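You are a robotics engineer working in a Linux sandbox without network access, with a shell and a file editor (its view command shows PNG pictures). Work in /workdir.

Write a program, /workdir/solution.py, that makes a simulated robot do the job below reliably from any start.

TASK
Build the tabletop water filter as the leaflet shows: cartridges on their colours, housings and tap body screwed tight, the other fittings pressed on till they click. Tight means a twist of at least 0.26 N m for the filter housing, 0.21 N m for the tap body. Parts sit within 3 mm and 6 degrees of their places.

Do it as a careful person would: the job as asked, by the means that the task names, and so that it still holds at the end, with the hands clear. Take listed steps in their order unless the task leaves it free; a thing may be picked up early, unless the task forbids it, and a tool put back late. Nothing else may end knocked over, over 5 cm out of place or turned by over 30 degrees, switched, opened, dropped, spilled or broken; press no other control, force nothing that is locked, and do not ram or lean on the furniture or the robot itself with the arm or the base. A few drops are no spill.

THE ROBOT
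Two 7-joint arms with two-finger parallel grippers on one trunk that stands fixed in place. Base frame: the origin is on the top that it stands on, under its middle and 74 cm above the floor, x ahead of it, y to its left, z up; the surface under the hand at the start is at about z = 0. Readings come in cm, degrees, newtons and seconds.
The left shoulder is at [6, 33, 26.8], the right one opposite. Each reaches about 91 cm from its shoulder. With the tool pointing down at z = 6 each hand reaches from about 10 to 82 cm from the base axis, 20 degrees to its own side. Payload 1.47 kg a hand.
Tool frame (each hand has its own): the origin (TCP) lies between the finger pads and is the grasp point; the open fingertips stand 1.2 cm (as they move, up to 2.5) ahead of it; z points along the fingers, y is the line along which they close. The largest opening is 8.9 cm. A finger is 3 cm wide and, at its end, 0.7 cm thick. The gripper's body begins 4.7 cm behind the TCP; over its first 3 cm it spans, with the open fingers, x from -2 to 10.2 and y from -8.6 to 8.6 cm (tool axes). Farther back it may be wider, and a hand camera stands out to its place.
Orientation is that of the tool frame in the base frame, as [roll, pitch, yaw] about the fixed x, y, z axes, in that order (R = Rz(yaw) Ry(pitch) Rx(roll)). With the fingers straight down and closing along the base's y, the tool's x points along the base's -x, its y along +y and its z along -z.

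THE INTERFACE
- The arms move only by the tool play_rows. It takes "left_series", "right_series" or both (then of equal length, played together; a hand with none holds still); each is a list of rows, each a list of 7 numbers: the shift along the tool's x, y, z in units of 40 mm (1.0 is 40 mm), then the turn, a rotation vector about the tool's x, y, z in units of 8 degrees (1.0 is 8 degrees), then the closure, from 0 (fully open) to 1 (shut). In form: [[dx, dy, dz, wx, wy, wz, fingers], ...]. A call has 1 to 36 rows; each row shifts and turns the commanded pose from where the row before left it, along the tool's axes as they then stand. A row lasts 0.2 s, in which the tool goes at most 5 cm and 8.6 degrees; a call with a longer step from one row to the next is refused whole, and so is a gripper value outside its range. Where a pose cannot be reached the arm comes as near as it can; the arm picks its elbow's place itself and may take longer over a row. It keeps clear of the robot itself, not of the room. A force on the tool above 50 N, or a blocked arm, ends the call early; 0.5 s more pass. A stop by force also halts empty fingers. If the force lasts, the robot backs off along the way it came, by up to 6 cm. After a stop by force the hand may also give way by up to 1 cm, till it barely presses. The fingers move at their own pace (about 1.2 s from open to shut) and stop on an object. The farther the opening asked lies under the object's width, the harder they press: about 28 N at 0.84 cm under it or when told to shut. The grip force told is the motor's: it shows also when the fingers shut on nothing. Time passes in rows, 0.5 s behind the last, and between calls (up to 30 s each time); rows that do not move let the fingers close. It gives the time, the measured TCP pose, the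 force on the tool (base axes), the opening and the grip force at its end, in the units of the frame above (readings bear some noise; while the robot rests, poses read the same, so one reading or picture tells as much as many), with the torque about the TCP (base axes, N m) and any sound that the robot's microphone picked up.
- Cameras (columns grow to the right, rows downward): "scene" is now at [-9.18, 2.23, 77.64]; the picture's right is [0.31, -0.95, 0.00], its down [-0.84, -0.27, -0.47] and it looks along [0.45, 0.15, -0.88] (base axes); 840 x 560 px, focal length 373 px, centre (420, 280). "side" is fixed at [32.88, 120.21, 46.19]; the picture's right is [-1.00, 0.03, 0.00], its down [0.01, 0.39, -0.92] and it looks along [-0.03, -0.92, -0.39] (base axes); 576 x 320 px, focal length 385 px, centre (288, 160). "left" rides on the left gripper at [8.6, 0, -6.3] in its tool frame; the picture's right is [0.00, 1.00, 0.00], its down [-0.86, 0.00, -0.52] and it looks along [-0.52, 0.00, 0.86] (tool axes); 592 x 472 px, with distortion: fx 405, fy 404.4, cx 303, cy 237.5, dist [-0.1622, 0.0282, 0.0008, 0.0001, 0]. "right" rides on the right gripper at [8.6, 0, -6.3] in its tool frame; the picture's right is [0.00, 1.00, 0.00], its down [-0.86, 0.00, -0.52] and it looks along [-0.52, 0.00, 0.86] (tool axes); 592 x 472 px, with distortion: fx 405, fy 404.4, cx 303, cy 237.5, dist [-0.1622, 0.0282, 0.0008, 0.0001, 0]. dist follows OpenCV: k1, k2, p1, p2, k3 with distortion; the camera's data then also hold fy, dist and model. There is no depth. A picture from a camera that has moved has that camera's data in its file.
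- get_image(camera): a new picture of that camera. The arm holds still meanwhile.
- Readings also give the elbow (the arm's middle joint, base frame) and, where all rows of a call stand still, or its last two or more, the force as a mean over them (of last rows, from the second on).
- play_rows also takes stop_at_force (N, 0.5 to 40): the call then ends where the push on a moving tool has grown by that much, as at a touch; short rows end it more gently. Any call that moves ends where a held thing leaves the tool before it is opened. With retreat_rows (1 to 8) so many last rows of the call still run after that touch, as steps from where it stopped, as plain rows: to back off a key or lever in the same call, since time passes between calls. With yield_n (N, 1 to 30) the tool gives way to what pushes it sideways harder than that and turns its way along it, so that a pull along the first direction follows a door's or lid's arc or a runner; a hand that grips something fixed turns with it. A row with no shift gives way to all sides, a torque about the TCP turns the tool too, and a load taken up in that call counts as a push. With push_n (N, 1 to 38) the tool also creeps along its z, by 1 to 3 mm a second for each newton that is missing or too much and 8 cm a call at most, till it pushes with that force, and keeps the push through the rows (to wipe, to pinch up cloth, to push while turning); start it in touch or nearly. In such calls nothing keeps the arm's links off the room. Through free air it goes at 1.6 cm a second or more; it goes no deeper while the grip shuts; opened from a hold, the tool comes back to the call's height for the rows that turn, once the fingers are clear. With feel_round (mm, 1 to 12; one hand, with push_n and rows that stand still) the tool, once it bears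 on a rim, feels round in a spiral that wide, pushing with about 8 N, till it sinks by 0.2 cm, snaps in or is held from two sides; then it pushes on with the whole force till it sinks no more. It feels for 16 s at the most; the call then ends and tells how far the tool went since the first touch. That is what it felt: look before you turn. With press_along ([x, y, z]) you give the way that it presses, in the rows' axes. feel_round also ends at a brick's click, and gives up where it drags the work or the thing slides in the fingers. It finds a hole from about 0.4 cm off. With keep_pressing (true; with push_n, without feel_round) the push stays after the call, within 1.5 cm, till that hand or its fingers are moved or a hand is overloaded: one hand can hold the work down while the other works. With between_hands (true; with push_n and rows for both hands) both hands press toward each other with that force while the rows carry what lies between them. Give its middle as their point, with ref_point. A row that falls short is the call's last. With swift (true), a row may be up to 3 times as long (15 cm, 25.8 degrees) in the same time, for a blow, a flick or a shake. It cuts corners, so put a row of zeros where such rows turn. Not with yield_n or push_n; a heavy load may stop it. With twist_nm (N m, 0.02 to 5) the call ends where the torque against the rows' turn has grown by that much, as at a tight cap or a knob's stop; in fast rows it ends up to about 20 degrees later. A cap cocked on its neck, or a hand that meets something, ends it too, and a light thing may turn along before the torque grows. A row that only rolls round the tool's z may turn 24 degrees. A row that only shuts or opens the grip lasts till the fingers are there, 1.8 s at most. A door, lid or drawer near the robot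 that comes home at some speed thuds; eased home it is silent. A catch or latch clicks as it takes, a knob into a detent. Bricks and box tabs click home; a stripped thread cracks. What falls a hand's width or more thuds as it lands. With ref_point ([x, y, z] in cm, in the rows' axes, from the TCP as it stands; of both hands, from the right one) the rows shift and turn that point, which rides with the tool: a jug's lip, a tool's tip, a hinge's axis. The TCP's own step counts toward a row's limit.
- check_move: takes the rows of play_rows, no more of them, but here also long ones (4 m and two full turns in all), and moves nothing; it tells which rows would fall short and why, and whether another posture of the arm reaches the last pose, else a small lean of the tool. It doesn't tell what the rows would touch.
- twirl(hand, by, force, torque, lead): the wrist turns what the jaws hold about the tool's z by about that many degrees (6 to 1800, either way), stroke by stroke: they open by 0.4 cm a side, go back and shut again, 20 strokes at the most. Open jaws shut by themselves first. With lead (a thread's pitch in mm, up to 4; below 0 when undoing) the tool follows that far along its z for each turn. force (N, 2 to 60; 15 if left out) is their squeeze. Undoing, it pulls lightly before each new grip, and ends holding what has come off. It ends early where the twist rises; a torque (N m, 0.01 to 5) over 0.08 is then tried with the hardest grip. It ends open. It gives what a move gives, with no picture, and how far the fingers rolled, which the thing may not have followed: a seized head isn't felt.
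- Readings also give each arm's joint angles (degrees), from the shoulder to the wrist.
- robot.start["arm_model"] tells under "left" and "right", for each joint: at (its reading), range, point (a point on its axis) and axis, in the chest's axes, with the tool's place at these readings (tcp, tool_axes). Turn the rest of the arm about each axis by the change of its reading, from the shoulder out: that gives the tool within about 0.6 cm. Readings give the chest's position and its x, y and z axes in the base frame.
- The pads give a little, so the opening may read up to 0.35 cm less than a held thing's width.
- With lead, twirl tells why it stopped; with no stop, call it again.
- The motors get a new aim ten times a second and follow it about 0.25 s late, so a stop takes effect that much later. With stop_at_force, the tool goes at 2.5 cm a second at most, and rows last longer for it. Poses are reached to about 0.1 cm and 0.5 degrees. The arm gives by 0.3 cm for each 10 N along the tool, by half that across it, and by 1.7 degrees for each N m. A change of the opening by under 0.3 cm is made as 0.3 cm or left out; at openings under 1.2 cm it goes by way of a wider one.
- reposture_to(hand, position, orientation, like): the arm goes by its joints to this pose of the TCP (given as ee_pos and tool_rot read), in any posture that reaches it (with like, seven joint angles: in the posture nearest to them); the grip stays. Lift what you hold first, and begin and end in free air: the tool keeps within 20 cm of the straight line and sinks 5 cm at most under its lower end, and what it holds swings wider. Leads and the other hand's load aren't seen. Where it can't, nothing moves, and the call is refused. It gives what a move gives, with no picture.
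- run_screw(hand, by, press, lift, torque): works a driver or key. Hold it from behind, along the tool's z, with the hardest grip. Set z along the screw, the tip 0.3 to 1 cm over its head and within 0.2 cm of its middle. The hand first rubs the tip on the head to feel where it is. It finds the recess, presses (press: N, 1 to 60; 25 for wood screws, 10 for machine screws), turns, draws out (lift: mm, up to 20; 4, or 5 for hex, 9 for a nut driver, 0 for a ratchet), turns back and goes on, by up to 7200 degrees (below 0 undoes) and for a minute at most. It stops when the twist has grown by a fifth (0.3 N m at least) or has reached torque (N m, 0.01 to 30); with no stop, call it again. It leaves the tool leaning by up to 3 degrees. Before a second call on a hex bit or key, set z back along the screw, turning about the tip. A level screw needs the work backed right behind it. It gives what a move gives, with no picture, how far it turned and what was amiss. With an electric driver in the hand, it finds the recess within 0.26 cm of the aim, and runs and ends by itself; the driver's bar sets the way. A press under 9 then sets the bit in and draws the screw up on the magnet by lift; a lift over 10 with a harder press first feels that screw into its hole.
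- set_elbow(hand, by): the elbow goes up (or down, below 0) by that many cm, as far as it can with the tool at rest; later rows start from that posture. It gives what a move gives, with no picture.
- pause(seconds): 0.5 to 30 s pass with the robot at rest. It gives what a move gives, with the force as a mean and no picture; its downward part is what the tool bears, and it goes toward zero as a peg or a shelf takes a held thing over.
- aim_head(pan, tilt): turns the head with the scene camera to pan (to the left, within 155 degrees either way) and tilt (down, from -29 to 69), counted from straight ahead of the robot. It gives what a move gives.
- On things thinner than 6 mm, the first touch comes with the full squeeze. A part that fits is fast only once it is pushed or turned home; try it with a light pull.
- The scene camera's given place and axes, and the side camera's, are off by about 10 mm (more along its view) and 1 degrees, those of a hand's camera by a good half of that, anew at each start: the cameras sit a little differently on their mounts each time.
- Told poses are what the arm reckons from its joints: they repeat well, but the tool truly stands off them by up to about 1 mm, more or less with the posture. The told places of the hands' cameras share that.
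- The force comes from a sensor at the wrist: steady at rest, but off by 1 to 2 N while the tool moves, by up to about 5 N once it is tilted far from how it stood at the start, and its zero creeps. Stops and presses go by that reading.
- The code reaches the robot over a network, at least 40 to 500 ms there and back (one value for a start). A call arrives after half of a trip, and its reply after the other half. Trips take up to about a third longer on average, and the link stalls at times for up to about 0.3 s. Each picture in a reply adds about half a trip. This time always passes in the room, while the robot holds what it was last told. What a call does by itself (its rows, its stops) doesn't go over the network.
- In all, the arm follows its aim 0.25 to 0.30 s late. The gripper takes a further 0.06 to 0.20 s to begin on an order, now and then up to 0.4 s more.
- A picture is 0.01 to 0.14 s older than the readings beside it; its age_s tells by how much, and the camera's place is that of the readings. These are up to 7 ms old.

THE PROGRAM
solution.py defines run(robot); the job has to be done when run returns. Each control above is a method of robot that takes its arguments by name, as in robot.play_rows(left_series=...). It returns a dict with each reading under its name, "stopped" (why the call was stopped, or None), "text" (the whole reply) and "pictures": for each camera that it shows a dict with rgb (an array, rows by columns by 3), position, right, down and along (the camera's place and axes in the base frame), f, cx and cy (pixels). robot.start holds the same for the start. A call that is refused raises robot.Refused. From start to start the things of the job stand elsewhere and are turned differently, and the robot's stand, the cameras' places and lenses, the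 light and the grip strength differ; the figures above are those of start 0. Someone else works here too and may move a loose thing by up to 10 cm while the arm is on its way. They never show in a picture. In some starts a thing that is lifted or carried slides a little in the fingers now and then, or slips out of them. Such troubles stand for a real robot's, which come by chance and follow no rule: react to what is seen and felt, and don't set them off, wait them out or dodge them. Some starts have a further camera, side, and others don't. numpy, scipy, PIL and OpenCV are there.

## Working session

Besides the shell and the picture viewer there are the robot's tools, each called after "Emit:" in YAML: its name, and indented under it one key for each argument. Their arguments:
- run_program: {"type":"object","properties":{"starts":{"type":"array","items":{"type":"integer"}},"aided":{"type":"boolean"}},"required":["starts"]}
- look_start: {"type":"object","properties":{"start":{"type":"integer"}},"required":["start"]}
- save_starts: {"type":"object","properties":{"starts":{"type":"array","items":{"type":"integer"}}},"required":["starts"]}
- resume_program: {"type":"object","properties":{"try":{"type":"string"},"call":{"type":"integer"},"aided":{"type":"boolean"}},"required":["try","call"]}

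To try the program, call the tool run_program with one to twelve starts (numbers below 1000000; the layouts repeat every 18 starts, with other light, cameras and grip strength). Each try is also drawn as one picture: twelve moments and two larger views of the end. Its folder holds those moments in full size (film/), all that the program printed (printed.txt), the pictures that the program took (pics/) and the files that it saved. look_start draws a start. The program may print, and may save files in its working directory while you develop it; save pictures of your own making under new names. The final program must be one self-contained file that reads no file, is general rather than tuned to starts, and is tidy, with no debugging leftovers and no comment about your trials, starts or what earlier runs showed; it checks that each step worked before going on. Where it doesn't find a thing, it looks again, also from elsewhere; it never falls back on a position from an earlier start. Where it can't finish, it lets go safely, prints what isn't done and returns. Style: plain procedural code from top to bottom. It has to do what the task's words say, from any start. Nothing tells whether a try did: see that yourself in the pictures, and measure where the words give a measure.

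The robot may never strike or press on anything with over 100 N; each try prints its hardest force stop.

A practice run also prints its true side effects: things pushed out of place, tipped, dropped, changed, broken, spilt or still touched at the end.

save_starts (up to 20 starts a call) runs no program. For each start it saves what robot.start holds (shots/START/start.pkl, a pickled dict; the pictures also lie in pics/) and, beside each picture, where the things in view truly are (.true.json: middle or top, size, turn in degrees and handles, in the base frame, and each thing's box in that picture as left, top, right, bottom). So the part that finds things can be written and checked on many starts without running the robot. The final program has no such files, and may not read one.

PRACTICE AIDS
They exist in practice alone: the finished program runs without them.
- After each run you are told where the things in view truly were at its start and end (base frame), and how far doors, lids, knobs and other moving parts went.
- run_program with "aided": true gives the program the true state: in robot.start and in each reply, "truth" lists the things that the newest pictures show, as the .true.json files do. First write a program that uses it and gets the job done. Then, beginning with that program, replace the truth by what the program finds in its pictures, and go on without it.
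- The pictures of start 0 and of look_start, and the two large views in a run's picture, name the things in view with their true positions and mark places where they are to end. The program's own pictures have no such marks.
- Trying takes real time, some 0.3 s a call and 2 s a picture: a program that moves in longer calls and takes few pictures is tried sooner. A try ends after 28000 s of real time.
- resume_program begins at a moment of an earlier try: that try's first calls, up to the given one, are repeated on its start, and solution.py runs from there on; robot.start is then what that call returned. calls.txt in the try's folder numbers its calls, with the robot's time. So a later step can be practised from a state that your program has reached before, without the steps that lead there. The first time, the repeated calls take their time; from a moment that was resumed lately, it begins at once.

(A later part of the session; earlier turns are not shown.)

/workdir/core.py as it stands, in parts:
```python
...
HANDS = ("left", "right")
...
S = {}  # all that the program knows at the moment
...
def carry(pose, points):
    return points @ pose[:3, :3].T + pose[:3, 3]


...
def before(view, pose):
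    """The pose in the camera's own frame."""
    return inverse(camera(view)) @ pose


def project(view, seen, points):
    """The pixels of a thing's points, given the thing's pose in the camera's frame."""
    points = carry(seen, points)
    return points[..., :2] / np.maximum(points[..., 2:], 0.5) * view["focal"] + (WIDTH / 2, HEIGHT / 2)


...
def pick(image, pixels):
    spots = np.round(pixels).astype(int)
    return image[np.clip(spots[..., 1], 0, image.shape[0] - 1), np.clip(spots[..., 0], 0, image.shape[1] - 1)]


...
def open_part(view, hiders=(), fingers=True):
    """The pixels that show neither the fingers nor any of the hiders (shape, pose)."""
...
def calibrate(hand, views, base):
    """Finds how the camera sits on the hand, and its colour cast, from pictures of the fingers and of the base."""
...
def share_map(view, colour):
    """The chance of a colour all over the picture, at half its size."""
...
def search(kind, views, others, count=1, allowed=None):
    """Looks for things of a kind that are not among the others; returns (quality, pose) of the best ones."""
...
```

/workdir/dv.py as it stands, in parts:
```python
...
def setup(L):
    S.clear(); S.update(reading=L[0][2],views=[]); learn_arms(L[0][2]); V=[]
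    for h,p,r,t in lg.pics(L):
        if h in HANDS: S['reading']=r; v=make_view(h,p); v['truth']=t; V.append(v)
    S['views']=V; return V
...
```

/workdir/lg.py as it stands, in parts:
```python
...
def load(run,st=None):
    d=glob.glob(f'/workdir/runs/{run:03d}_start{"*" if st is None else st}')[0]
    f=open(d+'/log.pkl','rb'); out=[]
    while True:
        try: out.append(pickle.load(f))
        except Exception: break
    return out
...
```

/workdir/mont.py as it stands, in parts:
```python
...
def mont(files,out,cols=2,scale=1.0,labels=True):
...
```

```bash
cd /workdir; cat src/40_shapes.py src/50_see.py
```

```text
# ---------------------------------------------------------------- the shapes of things
# A solid is (colour, corner points, core line); a shape is a set of convex solids.

def rod(colour, start, end, radius, end_radius=None, sides=36):
    start, end = np.array(start, float), np.array(end, float)
    axis = (end - start) / np.linalg.norm(end - start)
    across = np.cross(axis, (0, 1, 0) if abs(axis[1]) < 0.9 else (1, 0, 0))
    across /= np.linalg.norm(across)
    angles = np.arange(sides)[:, None] * 2 * np.pi / sides
    circle = np.cos(angles) * across + np.sin(angles) * np.cross(axis, across)
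    return colour, np.vstack([start + radius * circle, end + (end_radius or radius) * circle]), (start, end)


def lathe(*sections, at=(0, 0)):
    """Upright round solids, each given as (colour, bottom, top, radius[, radius at the top])."""
    return [rod(colour, (*at, bottom), (*at, top), *radii) for colour, bottom, top, *radii in sections]


def block(colour, low, high):
    corners = np.array([(x, y, z) for x in (low[0], high[0]) for y in (low[1], high[1]) for z in (low[2], high[2])], float)
    middle, half = corners.mean(axis=0), np.ptp(corners, axis=0) / 2
    along = np.where(half == half.max(), half - np.median(half), 0)
    return colour, corners, (middle - along, middle + along)


def hoop(colour, inner, outer, bottom, top, at=(0, 0), count=12):
    solids = []
    for k in range(count):
        rays = np.array([heading(360 * (k + part) / count) for part in np.linspace(0, 1, 4)])
        corners = np.vstack([rays * radius + (*at, z) for radius in (inner, outer) for z in (bottom, top)])
        solids.append((colour, corners, (corners[0], corners[3])))
    return solids


def frame(colour, length, width, wall, bottom, top, at=(0, 0)):
    (x, y), a, b = at, length / 2, width / 2
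    return ([block(colour, (x - a, y + k, bottom), (x + a, y + k + wall, top)) for k in (-b, b - wall)]
            + [block(colour, (x + k, y - b, bottom), (x + k + wall, y + b, top)) for k in (-a, a - wall)])


def beneath(solid, depth):
    """The solid, to be drawn before whatever stands on it."""
    return solid[0], solid[1], (np.array([0.0, 0.0, -depth]), np.array([0.0, 0.0, -depth - 1]))


def shape(solids):
    points = np.vstack([solid[1] for solid in solids])
    ends = np.cumsum([len(solid[1]) for solid in solids])
    middle = (points.min(axis=0) + points.max(axis=0)) / 2
    return {"points": points, "spans": list(zip(np.r_[0, ends[:-1]], ends)), "middle": middle,
            "colours": [solid[0] for solid in solids], "cores": np.array([solid[2] for solid in solids], float),
            "radius": np.linalg.norm(points - middle, axis=1).max()}


def cartridge_shape(colour, pleats):
    return shape(lathe(("hole", -0.01, 0, 0.65), (colour, 0, 1.4, 1.9), (pleats, 1.4, 7.6, 1.8),
                       (colour, 7.6, 9.2, 1.9), ("hole", 9.2, 9.21, 0.65)))


def elbow_shape(colour):
    return shape(lathe(("hole", -0.01, 0, 0.55), (colour, 0, 3.1, 0.9), (colour, 3.1, 3.4, 0.9, 0.65))
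                 + [rod(colour, (0, -0.6, 2.5), (0, -1.9, 2.5), 0.7), rod("white", (0, -1.9, 2.5), (0, -2.2, 2.5), 0.6)])


def spout_shape():
    bend = [(3.35 - 3.35 * np.cos(a), 0, 6.85 + 3.35 * np.sin(a)) for a in np.radians(np.arange(0, 181, 15))]
    path = [(0, 0, 2.6)] + bend + [(6.7, 0, 6.15)]
    return shape(lathe(("chrome", 0, 2.2, 0.95), ("chrome", 2.2, 2.6, 0.95, 0.6))
                 + [rod("chrome", a, b, 0.6, sides=16) for a, b in zip(path, path[1:])]
                 + lathe(("black", 5.1, 6.15, 0.65), at=(6.7, 0)))


TOP = 3.8  # height of the base's deck
SOCKETS = {"yellow": (-11.9, 3.3), "black": (-3.4, 3.3), "green": (5.1, 3.3)}
STUBS = {"red": (-13.9, -4.2), "orange": (-9.4, -4.2), "grey": (-4.4, -4.2), "blue": (0.6, -4.2), "pink": (12.93, 3.3)}
STUD, WELL_FRAME = (5.6, -4.2), (12.3, -4.02)


def base_shape():
    solids = [beneath(block("deck", (-16.4, -7.7, 0), (16.6, 7.3, TOP - 0.05)), 200)]
    for colour, at in STUBS.items():
        solids += [beneath(lathe((colour, TOP, TOP + 0.02, 1.19), at=at)[0], 100)]
        solids += lathe(("white", TOP, TOP + 1.2, 0.5), ("white", TOP + 1.2, TOP + 1.32, 0.5, 0.4), at=at)
    for colour, (x, y) in SOCKETS.items():
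        solids += [beneath(block(colour, (x - 2.98, -0.94, TOP), (x + 2.98, 0.14, TOP + 0.02)), 100),
                   beneath(lathe((colour, TOP, TOP + 0.05, 2.1), at=(x, y))[0], 100)]
        solids += hoop("white", 2.1, 2.34, TOP, TOP + 1.3, (x, y))
        solids += lathe((colour, TOP, TOP + 2.15, 0.6), (colour, TOP + 2.15, TOP + 2.35, 0.6, 0.4), at=(x, y))
    return shape(solids + lathe(("yellow", TOP, TOP + 1.55, 0.58), at=STUD)
                 + frame("deck", 7.4, 6.4, 0.3, TOP, TOP + 0.5, WELL_FRAME))


def finger_shape(width):
    tip, solids = fingertip(width) - 0.2, []
    for side in (-1, 1):
        for colour, back, thick, ahead in (("finger", 3.8, 0.6, 0), ("deck", 7.0, 1.0, 1.5), ("deck", 9.0, 3.5, 4.5)):
            inner, outer = sorted((side * width / 2, side * (width / 2 + thick)))
            solids.append(block(colour, (-1.45, inner, tip - back), (1.45, outer, tip - ahead)))
    return shape(solids)


SHAPES = {
    "base": base_shape(),
    "ring": shape(hoop("red", 2.49, 2.8, 0, 0.42, count=24)),
    "yellow cartridge": cartridge_shape("yellow", "pleats"),
    "black cartridge": cartridge_shape("black", "black"),
    "green cartridge": cartridge_shape("green", "pleats"),
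    "housing": shape(lathe(("blue", 0, 1.35, 2.78), ("clear", 1.35, 7.3, 2.7), ("blue", 7.3, 9.65, 2.8),
                           ("blue", 9.65, 10.2, 2.8, 2.1))),
    "drip well": shape(frame("grey", 6.6, 5.6, 0.3, 0, 1.7) + frame("rim", 6.55, 5.55, 0.25, 1.7, 1.78)
                       + [beneath(block("grey", (-3.3, -2.8, 0), (3.3, 2.8, 0.2)), 50)]),
    "tap washer": shape(lathe(("black", 0, 0.6, 1.9), ("hole", 0.6, 0.61, 0.68))),
    "mineral cartridge": shape(lathe(("hole", -0.01, 0, 0.52), ("pink", 0, 2.4, 1.6), ("white", 2.4, 6.4, 1.61),
                                     ("pink", 6.4, 7.8, 1.6), ("pink", 7.8, 8.4, 1.6, 1.07))),
    "drip grid": shape([beneath(block("black", (-2.9, -2.4, 0), (2.9, 2.4, 1.2)), 50)]
                       + lathe(("black", 1.2, 2.55, 0.65), ("rim", 2.55, 2.56, 0.6), at=(2.1, 0))
                       + [beneath(block("hole", (x - 0.15, -2.0, 1.19), (x + 0.15, 2.0, 1.2)), 25)
                          for x in np.arange(-2.35, 2.4, 0.67)]),
    "tap body": shape(lathe(("hole", -0.01, 0, 0.7), ("chrome", 0, 4.6, 1.4), ("chrome", 4.6, 5.0, 1.4, 1.0),
                            ("yellow", 5.0, 6.3, 0.5))),
    "flow knob": shape(lathe(("hole", -0.01, 0, 0.52), ("blue", 0, 2.0, 1.4), ("blue", 2.0, 2.2, 1.4, 1.15))),
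    "gauge": shape(lathe(("hole", -0.01, 0, 0.52), ("yellow", 0, 1.8, 0.88), ("chrome", 1.8, 3.38, 2.0),
                         ("white", 3.38, 3.4, 1.88))),
    "orange elbow": elbow_shape("orange"),
    "red elbow": elbow_shape("red"),
    "spout": spout_shape(),
}

# ---------------------------------------------------------------- seeing

WIDTH, HEIGHT = 720, 560  # of a picture without its distortion
MOUNT = np.array([[0, -0.8558, -0.5173, 8.62], [1, 0, 0, 0], [0, -0.5173, 0.8558, -6.35], [0, 0, 0, 1]])

COLOURS = {  # hue, saturation, its spread along and across, brightness, its spread as a logarithm
    "red": (1, 0.62, 0.16, 0.06, 0.50, 0.6), "orange": (24, 0.80, 0.10, 0.05, 0.58, 0.6),
    "yellow": (43, 0.78, 0.14, 0.06, 0.52, 0.7), "green": (141, 0.54, 0.14, 0.07, 0.35, 0.8),
    "blue": (220, 0.65, 0.14, 0.06, 0.42, 0.8), "pink": (-21, 0.44, 0.09, 0.05, 0.52, 0.6),
    "wood": (31, 0.46, 0.10, 0.04, 0.48, 0.5), "tray": (214, 0.14, 0.045, 0.035, 0.32, 0.4),
    "black": (20, 0.05, 0.14, 0.10, 0.12, 0.55), "grey": (20, 0.01, 0.06, 0.04, 0.33, 0.35),
    "white": (30, 0.04, 0.08, 0.05, 0.74, 0.28)}
CONTRAST = {"black": -1, "hole": -1, "finger": -1, "white": 1, "rim": 1}  # darker or lighter than what is beside it


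def colour_shares(pixels):
    """For pixels (..., 3), the chance of each of COLOURS (..., 11)."""
    red, green, blue = np.moveaxis(np.asarray(pixels, np.float32), -1, 0)[..., None]
    value = np.maximum(np.maximum(red, green), blue) + 3
    a, b = (red - (green + blue) / 2) / value, (green - blue) * 0.866 / value
    stretch = (value - 3 - np.minimum(np.minimum(red, green), blue)) / value / (np.hypot(a, b) + 1e-6)
    a, b = a * stretch, b * stretch
    hue, saturation, along, across, light, spread = np.array(list(COLOURS.values()), np.float32).T
    cos, sin = np.cos(np.radians(hue)), np.sin(np.radians(hue))
    miss = (((a * cos + b * sin - saturation) / along) ** 2 + ((b * cos - a * sin) / across) ** 2
            + ((np.log(value / 255) - np.log(light)) / spread) ** 2)
    chance = (1 + miss / 8) ** -4
    return chance / (chance.sum(axis=-1, keepdims=True) + 0.02)


def make_view(hand, picture):
    lens = np.array([[picture["f"], 0, picture["cx"]], [0, picture["fy"], picture["cy"]], [0, 0, 1]])
    pinhole = np.array([[picture["f"], 0, WIDTH / 2], [0, picture["f"], HEIGHT / 2], [0, 0, 1]])
    x, y = cv2.initUndistortRectifyMap(lens, np.array(picture["dist"]), None, pinhole, (WIDTH, HEIGHT), cv2.CV_32FC1)
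    rows, columns = picture["rgb"].shape[:2]
    image = cv2.GaussianBlur(cv2.remap(picture["rgb"], x, y, cv2.INTER_CUBIC, borderMode=cv2.BORDER_REPLICATE), (0, 0), 0.6)
    eye = shift(*picture["position"])
    eye[:3, :3] = Rotation.from_matrix(np.array([picture["right"], picture["down"], picture["along"]]).T).as_matrix()
    return {"hand": hand, "told": eye @ inverse(MOUNT), "read": tool(hand), "opening": opening(hand), "focal": picture["f"], "image": image,
            "filled": (x > 3) & (x < columns - 4) & (y > 3) & (y < rows - 4)}


def look(hand):
    view = make_view(hand, S["robot"].get_image(camera=hand)["pictures"][hand])
    S["views"] = S["views"][-15:] + [view]
    return view


def tool_of(view):
    """The tool's pose at a picture: the camera's told place is finer than the reading, but has a steady bias."""
    bias = S[view["hand"]]["bias"]
    pose = bias @ view["told"]
    pose[:3, 3] = view["told"][:3, 3] + bias[:3, 3]
    return pose


def camera(view):
    return tool_of(view) @ S[view["hand"]]["mount"]


def before(view, pose):
    """The pose in the camera's own frame."""
    return inverse(camera(view)) @ pose


def project(view, seen, points):
    """The pixels of a thing's points, given the thing's pose in the camera's frame."""
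    points = carry(seen, points)
    return points[..., :2] / np.maximum(points[..., 2:], 0.5) * view["focal"] + (WIDTH / 2, HEIGHT / 2)


def on_level(view, pixels, height):
    """Where the pixels' rays meet a level plane."""
    eye = camera(view)
    rays = np.c_[(pixels - (WIDTH / 2, HEIGHT / 2)) / view["focal"], np.ones(len(pixels))] @ eye[:3, :3].T
    return eye[:3, 3] + rays * ((height - eye[2, 3]) / np.minimum(rays[:, 2:], -1e-3))


def pick(image, pixels):
    spots = np.round(pixels).astype(int)
    return image[np.clip(spots[..., 1], 0, image.shape[0] - 1), np.clip(spots[..., 0], 0, image.shape[1] - 1)]


def middle(form, pose):
    return carry(pose, form["middle"])


def in_sight(view, form, pose):
    seen = before(view, pose)
    depth = middle(form, seen)[2]
    off = np.abs(project(view, seen, form["middle"]) - (WIDTH / 2, HEIGHT / 2)) - (WIDTH / 2, HEIGHT / 2)
    return depth > 2 and off.max() < form["radius"] * view["focal"] / depth


def paint(mask, view, form, seen, value):
    pixels = np.clip(project(view, seen, form["points"]), -3000, 3000).astype(np.int32)
    for first, last in form["spans"]:
        cv2.fillConvexPoly(mask, cv2.convexHull(pixels[first:last]), value)


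def open_part(view, hiders=(), fingers=True):
    """The pixels that show neither the fingers nor any of the hiders (shape, pose)."""
    hidden = np.zeros((HEIGHT, WIDTH), np.uint8)
    if fingers:
        paint(hidden, view, finger_shape(view["opening"]), inverse(S[view["hand"]]["mount"]), 1)
        hidden = cv2.dilate(hidden, np.ones((S[view["hand"]]["finger margin"],) * 2, np.uint8))
    for form, pose in hiders:
        if in_sight(view, form, pose):
            paint(hidden, view, form, before(view, pose), 1)
    return view["filled"] & (cv2.dilate(hidden, np.ones((5, 5), np.uint8)) == 0)


def outline(view, form, seen, most=300):
    """Points on a shape's visible edges, their outward normals in the picture and the colours inside of them."""
    pixels = np.clip(project(view, seen, form["points"]), -3000, 3000).astype(np.float32)
    eye, start, run = inverse(seen)[:3, 3], form["cores"][:, 0], form["cores"][:, 1] - form["cores"][:, 0]
    part = np.clip(((eye - start) * run).sum(axis=1) / ((run ** 2).sum(axis=1) + 1e-9), 0.002, 0.998)
    distance = np.linalg.norm(start + part[:, None] * run - eye, axis=1)
    labels, sides = np.zeros((HEIGHT, WIDTH), np.uint8), []
    for k in np.argsort(-distance):
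        first, last = form["spans"][k]
        hull = cv2.convexHull(pixels[first:last], returnPoints=False).ravel() + first
        cv2.fillConvexPoly(labels, (pixels[hull] * 16).astype(np.int32), int(k + 1), shift=4)
        sides.append((hull, np.append(hull[1:], hull[0]), np.full(len(hull), k)))
    tail, head, solid = np.hstack(sides)
    step = pixels[head] - pixels[tail]
    length = np.linalg.norm(step, axis=1) + 1e-6
    total = np.cumsum(length)
    along = np.arange(0, total[-1], max(1.5, total[-1] / 12 / most))
    side = np.searchsorted(total, along)
    part = (1 - (total[side] - along) / length[side])[:, None]
    normals = step[side, ::-1] * (1, -1) / length[side, None]
    spots, solid = pixels[tail[side]] + part * step[side], solid[side]
    colours = np.array([""] + form["colours"])
    inner, outer = pick(labels, spots - 1.4 * normals), pick(labels, spots + 1.8 * normals)
    keep = np.flatnonzero((inner == solid + 1) & (colours[inner] != colours[outer]) & (colours[inner] != "deck")
                          & (np.r_[np.inf, distance][outer] > distance[solid]) & pick(view["filled"], spots))
    keep = keep[np.linspace(0, len(keep) - 1, min(most, len(keep))).astype(int)]
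    points = form["points"][tail[side]] * (1 - part) + form["points"][head[side]] * part
    return points[keep], normals[keep], colours[inner[keep]]


def edges(view, spots, normals, colours, reach):
    """Along each normal: where edges lie and how well each suits the colour inside of it."""
    steps = np.arange(-reach - 2, reach + 2.5)
    lines = (spots[:, None] + steps[:, None] * normals[:, None]).astype(np.float32)
    beside = (normals[:, None, ::-1] * (0.8, -0.8)).astype(np.float32)
    samples = sum(cv2.remap(view["image"], lines + k * beside, None, cv2.INTER_LINEAR).astype(np.float32)
                  for k in (-1, 1)) * (0.5 / S[view["hand"]]["white"])
    slope = np.linalg.norm(samples[:, 2:] - samples[:, :-2], axis=2)
    left, peak, right = slope[:, :-2], slope[:, 1:-1], slope[:, 2:]
    offsets = steps[2:-2] + np.clip(0.5 * (left - right) / np.minimum(left - 2 * peak + right, -1e-6), -0.5, 0.5)
    light = samples.mean(axis=2)
    sharp = (peak / (light[:, 2:-2] + 30) / 0.16) ** 2
    contrast = np.array([CONTRAST.get(colour, 0) for colour in colours])[:, None]
    suits = np.where(contrast * (light[:, :-4] - light[:, 4:]) < 0, 0.1, 1.0)
    for k, colour in enumerate(list(COLOURS)[:6]):
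        rows = colours == colour
        if rows.any():
            share = colour_shares(samples[rows])[..., k]
            suits[rows] = np.clip(0.25 + 2 * (share[:, :-4] - share[:, 4:]), 0.1, 1)
    return offsets, ((peak >= left) & (peak > right)) * suits * sharp / (1 + sharp)


def align(items, slack, reaches):
    """Finds the changes that lay shapes on the pictures' edges.

    An item is (view, mask, shape, a function from the changes to the shape's pose in the camera's frame).
    Returns the changes, their spread, and for each item how many points were seen and how many lie on an edge.
    """
    change, stiffness = np.zeros(len(slack)), np.diag(np.asarray(slack, float) ** -2)
    spread, tally = np.array(slack, float), np.zeros((len(items), 2))
    for reach in reaches:
        found = []
        for k, (view, mask, form, seen) in enumerate(items):
            points, normals, colours = outline(view, form, seen(change), 500 if form["radius"] > 10 else 250)
            spots = project(view, seen(change), points)
            keep = pick(mask, spots)
            if keep.sum() > 5:
                points, normals, spots = points[keep], normals[keep], spots[keep]
                moves = [((project(view, seen(change + 1e-3 * step), points) - spots) * normals).sum(axis=1) / 1e-3
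                         for step in np.eye(len(slack))]
                found.append((np.array(moves).T, *edges(view, spots, normals, colours[keep], reach), np.full(len(spots), k)))
        if not found:
            break
        moves, offsets, strengths, owner = (np.concatenate(column) for column in zip(*found))
        step = np.zeros(len(slack))
        for blur in np.geomspace(reach * 0.6, max(0.7, reach * 0.2), 7):
            pull = strengths * np.exp(-0.5 * ((offsets - (moves @ step)[:, None]) / blur) ** 2)
            total = pull.sum(axis=1)
            weighted = moves.T * (total / (total + 0.2) / blur ** 2 / 8)
            aim = (pull * offsets).sum(axis=1) / (total + 1e-9)
            step = np.linalg.solve(weighted @ moves + stiffness, weighted @ aim - stiffness @ change)
        change = change + step
        spread = np.sqrt(np.diag(np.linalg.inv(weighted @ moves + stiffness)))
        support = (strengths * np.exp(-0.5 * (offsets - (moves @ step)[:, None]) ** 2 / 1.2 ** 2)).max(axis=1)
        tally = np.array([np.bincount(owner, weights, len(items)) for weights in (None, support)]).T
    return change, spread, tally


def refine(sights, form, pose, axes, slack, reaches=(8, 4, 2)):
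    """Fits one thing to the (view, mask) sights; slack is its freedom along and about the given axes.

    Returns the pose, the share of its outline that lies on edges, and the spread of the result.
    """
    def changed(change):
        return nudged(axes, change) @ inverse(axes) @ pose

    items = [(view, mask, form, lambda change, back=inverse(camera(view)): back @ changed(change)) for view, mask in sights]
    change, spread, tally = align(items, slack, reaches)
    return changed(change), tally[:, 1].sum() / (tally[:, 0].sum() + 15), spread


def calibrate(hand, views, base):
    """Finds how the camera sits on the hand, and its colour cast, from pictures of the fingers and of the base."""
    def mount(change):
        return nudged(np.eye(4), change[:6] + start) @ MOUNT

    S[hand]["bias"] = nudged(np.eye(4), np.median(
        [np.r_[view["read"][:3, 3] - view["told"][:3, 3], turn_vector(view["read"] @ inverse(view["told"]))]
         for view in S["views"] if view["hand"] == hand], axis=0))
    fingers = [(view, view["filled"], finger_shape(view["opening"]), lambda change: inverse(mount(change)))
               for view in views]
    bases = [(view, open_part(view), SHAPES["base"],
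              lambda change, pose=tool_of(view): inverse(pose @ mount(change)) @ nudged(base, change[6:]))
             for view in views]
    start = np.zeros(6)
    start = align(fingers, [1] * 3 + [0.01] * 3, (50, 30, 16, 8, 4))[0]
    change, _, tally = align(bases + fingers, [0.3] * 3 + [0.6] * 3 + [0.8, 0.8, 0.05, 0.05, 0.05, 2],
                             (22, 14, 8, 6, 4, 4, 2, 2))
    S[hand]["mount"], S[hand]["finger margin"], base = mount(change), 9, nudged(base, change[6:])
    deck = np.array([(x, -2.0, TOP) for x in range(-15, 5)])
    pixels = np.vstack([pick(view["image"], project(view, before(view, base), deck)) for view in views]) + 1.0
    S[hand]["white"] = np.median(pixels / pixels[:, 1:2], axis=0).astype(np.float32)
    return base, tally[:len(views), 1].sum() / (tally[:len(views), 0].sum() + 15)
```

```bash
cd /workdir; cat src/60_find.py; cat dv.py lg.py build.py dev.py x/survey.py t5.py
```

```text
# ---------------------------------------------------------------- finding things

def lying(radius, middle_height, sense=1):
    """A rest on the side, with the thing's top toward +x (or -x)."""
    return shift(0, 0, radius) @ turn((0, 1, 0), 90 * sense) @ shift(0, 0, -middle_height)


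STANDING = np.eye(4)
LOOKS = {  # a telling colour, where on the thing it is, the size of that patch, and the ways the thing may rest
    "base": ("green", (*SOCKETS["green"], TOP), 1.2, [STANDING]),
    "housing": ("blue", (0, 0, 9), 1.5, [STANDING, lying(2.8, 5.1)]),
    "green cartridge": ("green", (0, 0, 8.6), 1.0, [STANDING, lying(1.9, 4.6)]),
    "yellow cartridge": ("yellow", (0, 0, 8.6), 1.0, [STANDING, lying(1.9, 4.6)]),
    "mineral cartridge": ("pink", (0, 0, 7.4), 0.8, [STANDING, lying(1.6, 4.2)]),
    "ring": ("red", (0, 0, 0.2), 2.1, [STANDING]),
    "red elbow": ("red", (0, 0, 2), 0.7, [STANDING, lying(0.9, 1.7), lying(0.9, 1.7, -1)]),
    "orange elbow": ("orange", (0, 0, 2), 0.7, [STANDING, lying(0.9, 1.7), lying(0.9, 1.7, -1)]),
    "flow knob": ("blue", (0, 0, 1.8), 0.8, [STANDING]),
    "gauge": ("white", (0, 0, 3.4), 1.0, [STANDING]),
    "drip grid": ("black", (0, 0, 1.2), 1.5, [STANDING]),
    "black cartridge": ("black", (0, 0, 7), 1.2, [STANDING, lying(1.9, 4.6)]),
    "tap washer": ("black", (0, 0, 0.5), 1.0, [STANDING]),
    "tap body": ("yellow", (0, 0, 5.7), 0.4, [STANDING, lying(1.4, 2.5)]),
    "drip well": ("grey", (0, 0, 1.0), 2.0, [STANDING]),
    "spout": ("white", (3.35, 0, 10.2), 1.5, [STANDING]),
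}
ROUND = {"housing", "green cartridge", "yellow cartridge", "black cartridge", "mineral cartridge", "ring",
         "flow knob", "gauge", "tap washer", "tap body"}


def upright(pose):
    return pose[2, 2] > 0.9


def share_map(view, colour):
    """The chance of a colour all over the picture, at half its size."""
    if "shares" not in view:
        small = cv2.resize(view["image"], (WIDTH // 2, HEIGHT // 2), interpolation=cv2.INTER_AREA)
        small = np.minimum(small / S[view["hand"]]["white"], 255).astype(int) // 4
        codes, where = np.unique(small @ (4096, 64, 1), return_inverse=True)
        table = colour_shares(np.stack([codes // 4096, codes // 64 % 64, codes % 64], axis=1) * 4 + 2)
        view["shares"] = (table * 255).astype(np.uint8), where.reshape(small.shape[:2]).astype(np.uint16)
    table, where = view["shares"]
    return table[where, list(COLOURS).index(colour)] / np.float32(255)


def hiders(view, kind, pose, things):
    """Those of the things that are nearer to the camera than this one."""
    eye = camera(view)[:3, 3]
    distance = np.linalg.norm(middle(SHAPES[kind], pose) - eye)
    return [(SHAPES[thing["kind"]], thing["pose"]) for thing in things if thing["kind"] != "base"
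            and (kind == "base" or np.linalg.norm(middle(SHAPES[thing["kind"]], thing["pose"]) - eye) < distance)]


def edge_maps(view, low, high):
    """For a window of the picture: the strength of its edges in eight directions."""
    window = view["image"][low[1]:high[1], low[0]:high[0]].astype(np.float32)
    dx, dy = (cv2.Sobel(window, -1, *order, scale=0.25) for order in ((1, 0), (0, 1)))
    xx, xy, yy = ((a * b).sum(axis=2) for a, b in ((dx, dx), (dx, dy), (dy, dy)))
    sharp = (xx + yy) / ((window.mean(axis=2) + 30) * 0.16) ** 2
    strength = sharp / (1 + sharp)
    return np.array([cv2.dilate(strength * ((c * c * xx + 2 * c * s * xy + s * s * yy) / (xx + yy + 1e-3)) ** 6, None)
                     for c, s, _ in map(heading, np.arange(8) * 22.5)], np.float32)


def slide(view, mask, form, poses, reach):
    """Slides each pose's outline over the picture by up to reach pixels; returns the best score and pose of each."""
    outlines = []
    for pose in poses:
        points, normals, colours = outline(view, form, before(view, pose), 110)
        outlines.append((project(view, before(view, pose), points), normals, colours))
    every = np.vstack([spots for spots, _, _ in outlines])
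    if len(every) < 20:
        return []
    low, high = (every.min(axis=0) - reach - 6).astype(int), (every.max(axis=0) + reach + 7).astype(int)
    inner_low, inner_high = np.maximum(low, 0), np.minimum(high, (WIDTH, HEIGHT))
    window = np.s_[inner_low[1]:inner_high[1], inner_low[0]:inner_high[0]]
    border = [(inner_low[k] - low[k], high[k] - inner_high[k]) for k in (1, 0)]
    strengths = np.pad(edge_maps(view, inner_low, inner_high) * mask[window], [(0, 0)] + border)
    shown = np.pad(mask[window], border).ravel()
    names = [colour for colour in set(form["colours"]) if colour in COLOURS]
    shares = np.array([np.pad(cv2.resize(share_map(view, colour), (WIDTH, HEIGHT))[window], border) for colour in names]
                      + [np.full(strengths.shape[1:], 0.4, np.float32)]).ravel()
    stride, size, wide = max(2, int(reach / 14)), shown.size, strengths.shape[2]
    moves = np.stack(np.meshgrid(*[np.arange(-int(reach), int(reach) + 1, stride)] * 2), axis=-1).reshape(-1, 2)
    results = []
    for pose, (spots, normals, colours) in zip(poses, outlines):
        on, inside = ((np.round(spots - low - k * normals).astype(int) @ (1, wide))[:, None] + moves @ (1, wide) for k in (0, 2))
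        direction = np.round(np.arctan2(normals[:, 1], normals[:, 0]) * 8 / np.pi).astype(int) % 8
        layer = np.array([names.index(colour) if colour in names else len(names) for colour in colours], int)
        suits = np.minimum(0.15 + 1.5 * shares[inside + size * layer[:, None]], 1)
        scores = (strengths.ravel()[on + size * direction[:, None]] * suits).sum(axis=0) / (
            0.7 * shown[on].sum(axis=0) + 0.3 * len(spots) + 5)
        centre = middle(form, pose)
        pixel = project(view, before(view, pose), form["middle"]) + moves[scores.argmax()]
        results.append((scores.max(), shift(*(on_level(view, pixel[None], centre[2])[0] - centre)) @ pose))
    return results


def settle(kind, pose, views, others, reaches=(6, 3, 2), rise=0.5, lean=0.3):
    """Fits a resting thing to all views that show it; returns its pose, the fit's quality and its spread."""
    form = SHAPES[kind]
    sights = [(view, open_part(view, hiders(view, kind, pose, others))) for view in views if in_sight(view, form, pose)]
    return refine(sights, form, pose, shift(*middle(form, pose)), [1, 1, rise, lean, lean, 10], reaches)


def patches(kind, view, mask):
    """Where the picture shows patches of a thing's telling colour: (strength, pixel) pairs."""
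    colour, _, size, _ = LOOKS[kind]
    blur = size * view["focal"] / 2 / (camera(view)[2, 3] * 1.1)
    share = cv2.GaussianBlur(share_map(view, colour) * mask[::2, ::2], (0, 0), blur)
    span = 2 * int(blur) + 3
    rows, columns = np.nonzero((share >= cv2.dilate(share, np.ones((span, span), np.uint8))) & (share > 0.025))
    return [(share[row, column], np.array([column, row]) * 2.0) for row, column in zip(rows, columns)]


def search(kind, views, others, count=1, allowed=None):
    """Looks for things of a kind that are not among the others; returns (quality, pose) of the best ones."""
    form, (_, key, size, rests) = SHAPES[kind], LOOKS[kind]
    known = [(SHAPES[thing["kind"]], thing["pose"]) for thing in others]
    leads = []
    for view in views:
        for strength, pixel in patches(kind, view, open_part(view, known)):
            spot = on_level(view, pixel[None], key[2] * 0.6)[0]
            if -10 < spot[0] < 75 and abs(spot[1]) < 90 and (allowed is None or allowed(spot)):
                leads.append((strength / (1 + np.linalg.norm(pixel - (WIDTH / 2, HEIGHT / 2)) / 600), view, pixel))
    found = []
    for _, view, pixel in sorted(leads, key=lambda lead: -lead[0])[:14 * count]:
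        sure = [{"kind": kind, "pose": pose} for quality, pose in found if quality > 0.55]
        if len(sure) >= count:
            break
        if not pick(open_part(view, [(form, thing["pose"]) for thing in sure], False), pixel):
            continue
        ground = {"ring": 1.0, "tap washer": 1.0, "base": 0.0}.get(kind, 0.25)
        results = []
        for rest in rests:
            step = 360 if kind in ROUND and upright(rest) else 6 if kind == "base" else 12
            poses = [placed(0, 0, ground, yaw) @ rest for yaw in range(0, 360, step)]
            spot = on_level(view, pixel[None], carry(poses[0], np.array(key))[2])[0]
            poses = [shift(*(spot - carry(pose, np.array(key)))) @ pose for pose in poses]
            reach = (1.2 + 1.2 * size) * view["focal"] / np.linalg.norm(spot - camera(view)[:3, 3])
            mask = open_part(view, hiders(view, kind, poses[0], others + sure))
            results += sorted(slide(view, mask, form, poses, reach), key=lambda result: -result[0])[:2]
        for score, pose in sorted(results, key=lambda result: -result[0])[:3]:
            if score > 0.22:
                pose = settle(kind, pose, [view], others + sure, (5, 3), 0.01)[0]
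                pose, quality, _ = settle(kind, pose, views, others + sure)
                found.append((quality, pose))
        found = best_apart(form, found)
    return found[:count]


def best_apart(form, found):
    """The finds from best to worst, without those that overlap a better one."""
    kept = []
    for quality, pose in sorted(found, key=lambda find: -find[0]):
        if all(np.linalg.norm(middle(form, pose) - middle(form, other)) > 4.5 for _, other in kept):
            kept.append((quality, pose))
    return kept
# dev helpers on top of core
from core import *
import core,lg,pickle,time
from mont import mont
np.set_printoptions(precision=2,suppress=True,linewidth=170)
def setup(L):
    S.clear(); S.update(reading=L[0][2],views=[]); learn_arms(L[0][2]); V=[]
    for h,p,r,t in lg.pics(L):
        if h in HANDS: S['reading']=r; v=make_view(h,p); v['truth']=t; V.append(v)
    S['views']=V; return V
def overlay(view,things,size=480,margin=25,gamma=.8,crop=True,text=None):
    Q=[project(view,before(view,p),outline(view,f,before(view,p),500)[0]) for f,p in things]; Q=np.vstack(Q+[np.zeros((0,2))])
    if crop and len(Q): lo=np.maximum(Q.min(0)-margin,0).astype(int); hi=np.minimum(Q.max(0)+margin,(WIDTH,HEIGHT)).astype(int)
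    else: lo,hi=np.array([0,0]),np.array([WIDTH,HEIGHT])
    zoom=size/max(hi-lo)
    im=cv2.resize((255*(view['image'][lo[1]:hi[1],lo[0]:hi[0],::-1]/255.)**gamma).astype(np.uint8),None,fx=zoom,fy=zoom,interpolation=cv2.INTER_CUBIC)
    for q in Q: cv2.circle(im,tuple(np.round(((q-lo+.5)*zoom-.5)*8).astype(int)),5,(0,255,0),-1,cv2.LINE_AA,3)
    im=cv2.rotate(im,cv2.ROTATE_180)
    if text: cv2.putText(im,text,(3,14),0,.5,(0,255,255),1,cv2.LINE_AA)
    return im
def tbase(L):
    t=[t for t in L[0][2]['truth'] if t['name']=='filter base'][0]; return placed(*t['centre'][:2],0,t['yaw'])
def six(p): return np.r_[p[:3,3],turn_vector(p)]
import pickle,glob,numpy as np
def load(run,st=None):
    d=glob.glob(f'/workdir/runs/{run:03d}_start{"*" if st is None else st}')[0]
    f=open(d+'/log.pkl','rb'); out=[]
    while True:
        try: out.append(pickle.load(f))
        except Exception: break
    return out
def pics(L):
    """[(hand, picture, readings before, truth)]"""
    out=[]; rd=L[0][2]
    for n,kw,r,cpu in L[1:]:
        if isinstance(r,str): continue
        if n=='get_image': out.append((kw['camera'],r['pictures'][kw['camera']],rd,r.get('truth')))
        elif 'left_ee_pos' in r: rd=r
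    return out
import sys,glob
src=''.join(open(f).read().rstrip('\n')+'\n\n' for f in sorted(glob.glob('/workdir/src/*.py'))).rstrip('\n')+'\n'
open('/workdir/core.py','w').write(src)
if len(sys.argv)>1: src+=open('/workdir/dev.py').read()+'\n'+open(sys.argv[1]).read()
if len(sys.argv)>1 or '--final' in sys.argv or True: open('/workdir/solution.py','w').write(src)

# ---- development recorder
import pickle as _pk, time as _tm, os as _os
class _Rec:
    def __init__(s, robot):
        s._r=robot; s.start=robot.start; s.Refused=robot.Refused; s.n=0; s.f=open('log.pkl','wb'); _pk.dump(('start',{},robot.start,0),s.f); s.t=_tm.process_time()
    def __getattr__(s, name):
        def f(**kw):
            cpu=_tm.process_time()-s.t
            try: r=getattr(s._r,name)(**kw)
            except s.Refused as e:
                _pk.dump((name,kw,str(e),cpu),s.f); s.f.flush(); s.n+=1; s.t=_tm.process_time(); raise
            _pk.dump((name,kw,r,cpu),s.f); s.f.flush(); s.n+=1; s.t=_tm.process_time(); return r
        return f
def lookout(hand,around,distance=40,height=40,tilt=18):
    return from_polar(hand,[SIDE[hand]*around,distance,height,0,0,0])@turn((0,1,0),tilt)
def flat_room():
    H=np.zeros(MAP_SHAPE,np.float32); x=MAP_CORNER[0]+CELL*np.arange(MAP_SHAPE[0])
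    H[:]=np.where(x>74,200,np.clip((x-47)*1.45,0,30))[:,None]
    return {'wide':widened(H,2),'widest':widened(H,5)}
_play=play
def play(hand,poses,**o):
    if len(poses)>7 and hand=='left':
        poses=poses[::-2][::-1]
        r=command('play_rows',**{hand+'_series':rows_through(tool(hand),poses,S[hand]['grip'])},swift=True)
        return r['stopped']
    return _play(hand,poses,**o)
def run(robot):
    t0=_tm.time()
    robot=_Rec(robot); S.clear(); S.update(robot=robot,reading=robot.start); learn_arms(robot.start); S['room']=flat_room()
    for hand,around in [('right',110),('left',-55),('left',0),('left',55),('left',110),('right',55),('right',0),('right',-55)]:
        travel(hand,lookout(hand,around)); robot.get_image(camera=hand)
    b=[t for t in robot.start['truth'] if t['name']=='filter base'][0]; c=np.array(b['centre'])
    for hand in ('right','left'):
        a=bearing(c-S[hand]['points'][1])
        for yaw in (0,110,-110):
            travel(hand,pointing_down((c[0],c[1],21),a+yaw,0)); robot.get_image(camera=hand)
        if hand=='right': travel(hand,lookout(hand,70))
    print(S['reading']['t'],round(_tm.time()-t0))
from dv import *
import sys
TN={'housing':'filter housing','ring':'sealing ring','gauge':'pressure gauge'}
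ims=[]; ALL={}
for st in map(int,sys.argv[1:]):
    L=lg.load(6,st); V=setup(L); T=L[0][2]['truth']; t0=time.process_time()
    (q,b),=search('base',V[:8],[]); e=six(inverse(tbase(L))@b)
    b1,q1=calibrate('right',V[8:11],b); b2,q2=calibrate('left',V[11:14],b1)
    things=[{'kind':'base','pose':b2}]; line='%d base %.2f %s %.2f %.2f %.0fs'%(st,q,e[[0,1,5]].round(1),q1,q2,time.process_time()-t0)
    for kind in list(LOOKS)[1:]:
        t1=time.process_time(); F=search(kind,V,things,3 if kind in('ring','housing') else 1); line+=' |'+kind[:5]
        for q,p in F:
            c=middle(SHAPES[kind],p); d=[np.linalg.norm(c-t['centre']) for t in T if t['name']==TN.get(kind,kind)]
            line+=' %.2f'%q+('(%.1f)'%min(d) if d and min(d)>.25 else '')
            things.append({'kind':kind,'pose':p,'q':q})
            if kind in('tap body','spout','mineral cartridge','drip well') or q<.5:
                v=min([v for v in V if in_sight(v,SHAPES[kind],p)],key=lambda v:np.linalg.norm(project(v,before(v,p),SHAPES[kind]['middle'])-(360,230))); ims.append(overlay(v,[(SHAPES[kind],p)],230,12,text='%d %s %.2f'%(st,kind,q)))
    print(line,'%.0fs'%(time.process_time()-t0)); ALL[st]=things
mont(ims,'v/a.png',8)
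```

View /workdir/start0/pics/000_scene.png

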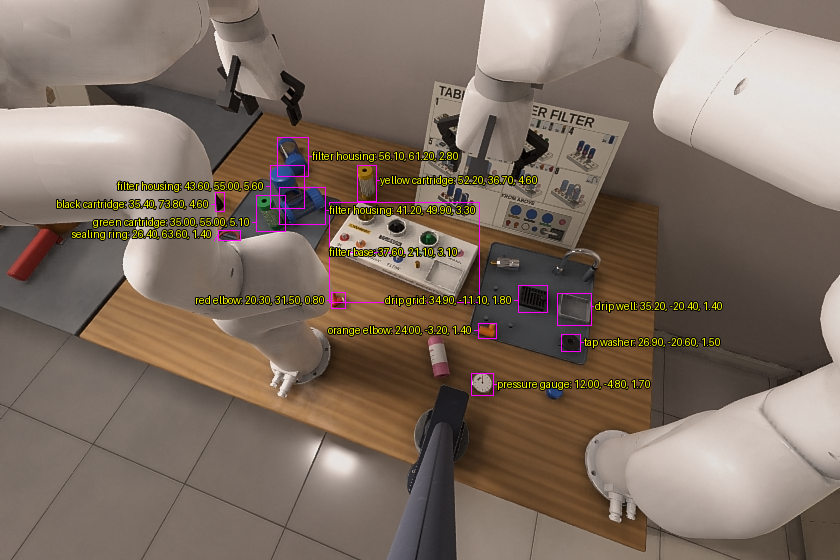

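```bash
cd /workdir; ls start0 start0/pics shots/0 runs runs/006_start0; cat u.py mont.py fake.py | head -120; python3 -c "
import lg
L=lg.load(6,0)
for t in L[0][2]['truth']: print(t)
print(L[0][2].keys())
"
```

```text
runs:
002_start0
003_start0
004_start0
005_start16
005_start2
005_start6
005_start9
006_start0
006_start1
006_start10
006_start11
006_start2
006_start3
006_start4
006_start5
006_start6
006_start7
006_start8
006_start9

runs/006_start0:
calls.txt
film
film.png
log.pkl
pics
printed.txt
solution.py

shots/0:
pics
start.pkl

start0:
pics

start0/pics:
000_left.json
000_left.png
000_right.json
000_right.png
000_scene.json
000_scene.png
000_side.json
000_side.png
import pickle,cv2,glob,numpy as np,json
from mont import mont
from scipy.spatial.transform import Rotation as Rot
np.set_printoptions(precision=3,suppress=True,linewidth=160)
def rdir(run,st=None): return glob.glob(f'/workdir/runs/{run:03d}_start{"*" if st is None else st}')[0]
def rep(run,name,st=None): return pickle.load(open(f'{rdir(run,st)}/{name}.pkl','rb'))
def pic(run,name,st=None): return list(rep(run,name,st)['pictures'].values())[0]
def bgr(p,rot=True):
    i=np.ascontiguousarray(p['rgb'][...,::-1]); return cv2.rotate(i,cv2.ROTATE_180) if rot else i
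def ray(p,uv):
    uv=np.array(uv,float).reshape(-1,1,2)
    K=np.array([[p['f'],0,p['cx']],[0,p.get('fy',p['f']),p['cy']],[0,0,1.]])
    n=cv2.undistortPointsIter(uv,K,np.array(p.get('dist',np.zeros(5)),float),None,None,(3,40,1e-6)).reshape(-1,2)
    return n[:,:1]*p['right']+n[:,1:]*p['down']+p['along']
def onz(p,uv,z):
    d=ray(p,uv); return p['position']+d*((z-p['position'][2])/d[:,2:3])
def proj(p,X):
    X=np.array(X,float).reshape(-1,3)-p['position']
    c=np.stack([X@p['right'],X@p['down'],X@p['along']],1)
    x,y=c[:,0]/c[:,2],c[:,1]/c[:,2]
    k1,k2,p1,p2,k3=p.get('dist',np.zeros(5)); r=x*x+y*y; f=1+k1*r+k2*r*r+k3*r**3
    xd=x*f+2*p1*x*y+p2*(r+2*x*x); yd=y*f+p1*(r+2*y*y)+2*p2*x*y
    return np.stack([xd*p['f']+p['cx'],yd*p.get('fy',p['f'])+p['cy']],1)
def start(s): return pickle.load(open(f'/workdir/shots/{s}/start.pkl','rb'))
def plane(p,o,ex,ey,w,h,ppc=30,grid=0):
    """picture resampled on the plane through o; ex to the right, ey up; w x h cm"""
    xs=(np.arange(int(w*ppc))+.5)/ppc-w/2; ys=h/2-(np.arange(int(h*ppc))+.5)/ppc
    X=np.array(o,float)+xs[None,:,None]*np.array(ex,float)+ys[:,None,None]*np.array(ey,float)
    uv=proj(p,X).reshape(len(ys),len(xs),2).astype(np.float32)
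    im=cv2.remap(bgr(p,False),uv[...,0],uv[...,1],cv2.INTER_CUBIC)
    if grid:
        o=im.copy()
        for x in np.arange(-int(w/2),w/2,grid): cv2.line(o,(int((x+w/2)*ppc),0),(int((x+w/2)*ppc),len(ys)),(255,255,0) if x%5 else (0,0,255),1)
        for y in np.arange(-int(h/2),h/2,grid): cv2.line(o,(0,int((h/2-y)*ppc)),(len(xs),int((h/2-y)*ppc)),(255,255,0) if y%5 else (0,0,255),1)
        im=cv2.addWeighted(o,.3,im,.7,0)
    return im
def run5(st):
    import re,ast
    L=open(rdir(5,st)+'/printed.txt').read().split('\n'); out=[]
    for i,l in enumerate(L):
        m=re.match(r'(b\d+) \[',l)
        if m:
            a=[ast.literal_eval(x) for x in re.findall(r'\[[^\]]*\]',L[i+1])]
            p=pic(5,m.group(1),st); p['tcp']=np.array(a[0]); p['R']=Rot.from_euler('xyz',a[1],degrees=True).as_matrix(); p['q']=np.array(a[2]); out.append(p)
    return out
import sys, cv2, numpy as np
def mont(files,out,cols=2,scale=1.0,labels=True):
    ims=[cv2.imread(f) if isinstance(f,str) else f for f in files]
    ims=[cv2.resize(i,None,fx=scale,fy=scale,interpolation=cv2.INTER_AREA if scale<1 else cv2.INTER_CUBIC) for i in ims]
    h=max(i.shape[0] for i in ims); w=max(i.shape[1] for i in ims)
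    rows=(len(ims)+cols-1)//cols
    M=np.zeros((rows*h,cols*w,3),np.uint8)
    for k,i in enumerate(ims):
        r,c=divmod(k,cols); M[r*h:r*h+i.shape[0],c*w:c*w+i.shape[1]]=i
        if labels and isinstance(files[k],str): cv2.putText(M,files[k][-32:],(c*w+3,r*h+12),0,0.4,(0,255,255),1)
    cv2.imwrite(out,M)
if __name__=='__main__':
    mont(sys.argv[4:],sys.argv[1],int(sys.argv[2]),float(sys.argv[3]))
# kinematic stand-in for the robot, to try motion plans offline
import numpy as np,copy,pickle
from scipy.spatial.transform import Rotation
class Fake:
    class Refused(Exception): pass
    def __init__(s,M,start):
        s.M=M; s.start=start; s.r={k:v for k,v in start.items() if k!='pictures'}; s.t=0; s.calls=0
    def play_rows(s,**kw):
        M=s.M; s.r=dict(s.r); s.calls+=1
        for h in M.HANDS:
            rows=kw.get(h+'_series')
            if not rows: continue
            assert len(rows)<=36,len(rows)
            q=np.array(s.r[h+'_joint angles'],float); T=M.shift(*s.r[h+'_ee_pos']); T[:3,:3]=Rotation.from_euler('xyz',s.r[h+'_tool_rot'],degrees=True).as_matrix()
            for r in rows:
                r=np.array(r); assert np.linalg.norm(r[:3])*4<=5.0 and (np.linalg.norm(r[3:6])*8<=8.6 or (abs(r[:5]).max()<1e-6 and abs(r[5])<=3)),r
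                T=M.nudged(T,np.r_[r[:3]*4,r[3:6]*8]); q2=M.solve(h,q,T,20); assert q2 is not None; q=q2
            s.r[h+'_ee_pos']=list(T[:3,3]); s.r[h+'_tool_rot']=list(Rotation.from_matrix(T[:3,:3]).as_euler('xyz',degrees=True)); s.r[h+'_joint angles']=list(q)
            s.r[h+'_opening']=(1-rows[-1][6])*8.89; s.t+=.2*len(rows)+.7
        s.r['t']=s.t; return s.r
    def get_image(s,camera): s.t+=.3; return {'pictures':{}}
{'name': 'filter base', 'centre': [37.6, 21.1, 3.1], 'size': [33.0, 15.0, 6.1], 'yaw': -96.0, 'tilt': 0, 'foot_top_z': [0.0, 6.1]}
{'name': 'sealing ring', 'centre': [26.4, 63.6, 1.4], 'size': [5.6, 5.6, 0.4], 'yaw': -90.0, 'tilt': 0, 'foot_top_z': [1.2, 1.7]}
{'name': 'yellow cartridge', 'centre': [52.2, 36.7, 4.6], 'size': [3.8, 3.6, 9.2], 'yaw': 145.0, 'tilt': 0, 'foot_top_z': [0.0, 9.2]}
{'name': 'sealing ring', 'centre': [26.4, 55.0, 1.4], 'size': [5.6, 5.6, 0.4], 'yaw': -90.0, 'tilt': 0, 'foot_top_z': [1.2, 1.7]}
{'name': 'black cartridge', 'centre': [35.4, 73.8, 4.6], 'size': [3.8, 3.6, 9.2], 'yaw': 71.0, 'tilt': 0, 'foot_top_z': [0.0, 9.2]}
{'name': 'sealing ring', 'centre': [26.4, 46.4, 1.4], 'size': [5.6, 5.6, 0.4], 'yaw': -90.0, 'tilt': 0, 'foot_top_z': [1.2, 1.7]}
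{'name': 'green cartridge', 'centre': [35.0, 55.0, 5.1], 'size': [3.8, 3.6, 9.2], 'yaw': -90.0, 'tilt': 0, 'foot_top_z': [0.5, 9.7]}
{'name': 'tap washer', 'centre': [26.9, -20.6, 1.5], 'size': [3.8, 3.8, 0.6], 'yaw': -88.0, 'tilt': 0, 'foot_top_z': [1.2, 1.8]}
{'name': 'drip well', 'centre': [35.2, -20.4, 1.4], 'size': [6.6, 5.6, 1.8], 'yaw': -88.0, 'tilt': 0, 'foot_top_z': [0.5, 2.3]}
{'name': 'drip grid', 'centre': [34.9, -11.1, 1.8], 'size': [5.8, 4.8, 2.6], 'yaw': -88.0, 'tilt': 0, 'foot_top_z': [0.5, 3.1]}
{'name': 'filter housing', 'centre': [56.1, 61.2, 2.8], 'size': [5.6, 5.6, 10.2], 'yaw': -133.0, 'tilt': 90, 'foot_top_z': [0.0, 5.6]}
{'name': 'filter housing', 'centre': [43.6, 55.0, 5.6], 'size': [5.6, 5.6, 10.2], 'yaw': -90.0, 'tilt': 0, 'foot_top_z': [0.5, 10.7]}
{'name': 'filter housing', 'centre': [41.2, 49.9, 3.3], 'size': [5.6, 5.6, 10.2], 'yaw': 56.0, 'tilt': 90, 'foot_top_z': [0.4, 6.2]}
{'name': 'red elbow', 'centre': [20.3, 31.5, 0.8], 'size': [1.8, 2.8, 3.4], 'yaw': -48.0, 'tilt': 90, 'foot_top_z': [-0.2, 1.9]}
{'name': 'orange elbow', 'centre': [24.0, -3.2, 1.4], 'size': [1.8, 2.8, 3.4], 'yaw': 9.0, 'tilt': 89, 'foot_top_z': [0.2, 2.5]}
{'name': 'pressure gauge', 'centre': [12.0, -4.8, 1.7], 'size': [4.0, 4.0, 3.4], 'yaw': 151.0, 'tilt': 0, 'foot_top_z': [0.0, 3.4]}
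dict_keys(['stopped', 'text', 't', 'left_ee_pos', 'left_tool_rot', 'left_contact_force', 'left_torque', 'left_opening', 'left_gripper_force', 'left_joint angles', 'left_elbow', 'right_ee_pos', 'right_tool_rot', 'right_contact_force', 'right_torque', 'right_opening', 'right_gripper_force', 'right_joint angles', 'right_elbow', 'chest position', 'chest axes', 'head pan, tilt', 'truth', 'pictures', 'arm_model'])
```

```bash
cd /workdir; cat > t7.py <<'EOF'
from dv import *
import sys
ims=[]; C={}
for st in range(12):
    L=lg.load(6,st); V=setup(L)
    (q,b),=search('base',V[:8],[])
    b1,q1=calibrate('right',V[8:11],b); b2,q2=calibrate('left',V[11:14],b1)
    C[st]=(b2,{h:{k:S[h][k] for k in ('mount','bias','white','finger margin')} for h in HANDS})
    x,y=np.meshgrid(np.arange(90,-25,-.5),np.arange(110,-90,-.5),indexing='ij'); P=np.stack([x,y,0*x],-1)
    G=np.zeros(x.shape+(3,),np.float32)
    for v in V:
        seen=before(v,np.eye(4)); px=project(v,seen,P); ok=pick(open_part(v),px)&(carry(seen,P)[...,2]>5)
        G[...,2]=np.maximum(G[...,2],ok*pick(share_map(v,'wood'),px/2)); G[...,1]=np.maximum(G[...,1],ok*pick(share_map(v,'tray'),px/2)); G[...,0]=np.maximum(G[...,0],ok*.4)
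    im=(G*255).astype(np.uint8); cv2.putText(im,str(st),(3,14),0,.5,(255,255,255),1); ims.append(im)
pickle.dump(C,open('c6.pkl','wb'))
mont(ims,'v/a.png',4)
EOF
rm -f v/*.png; time python3 t7.py
```

```text
real	0m40.171s
user	0m40.474s
sys	0m0.731s
```

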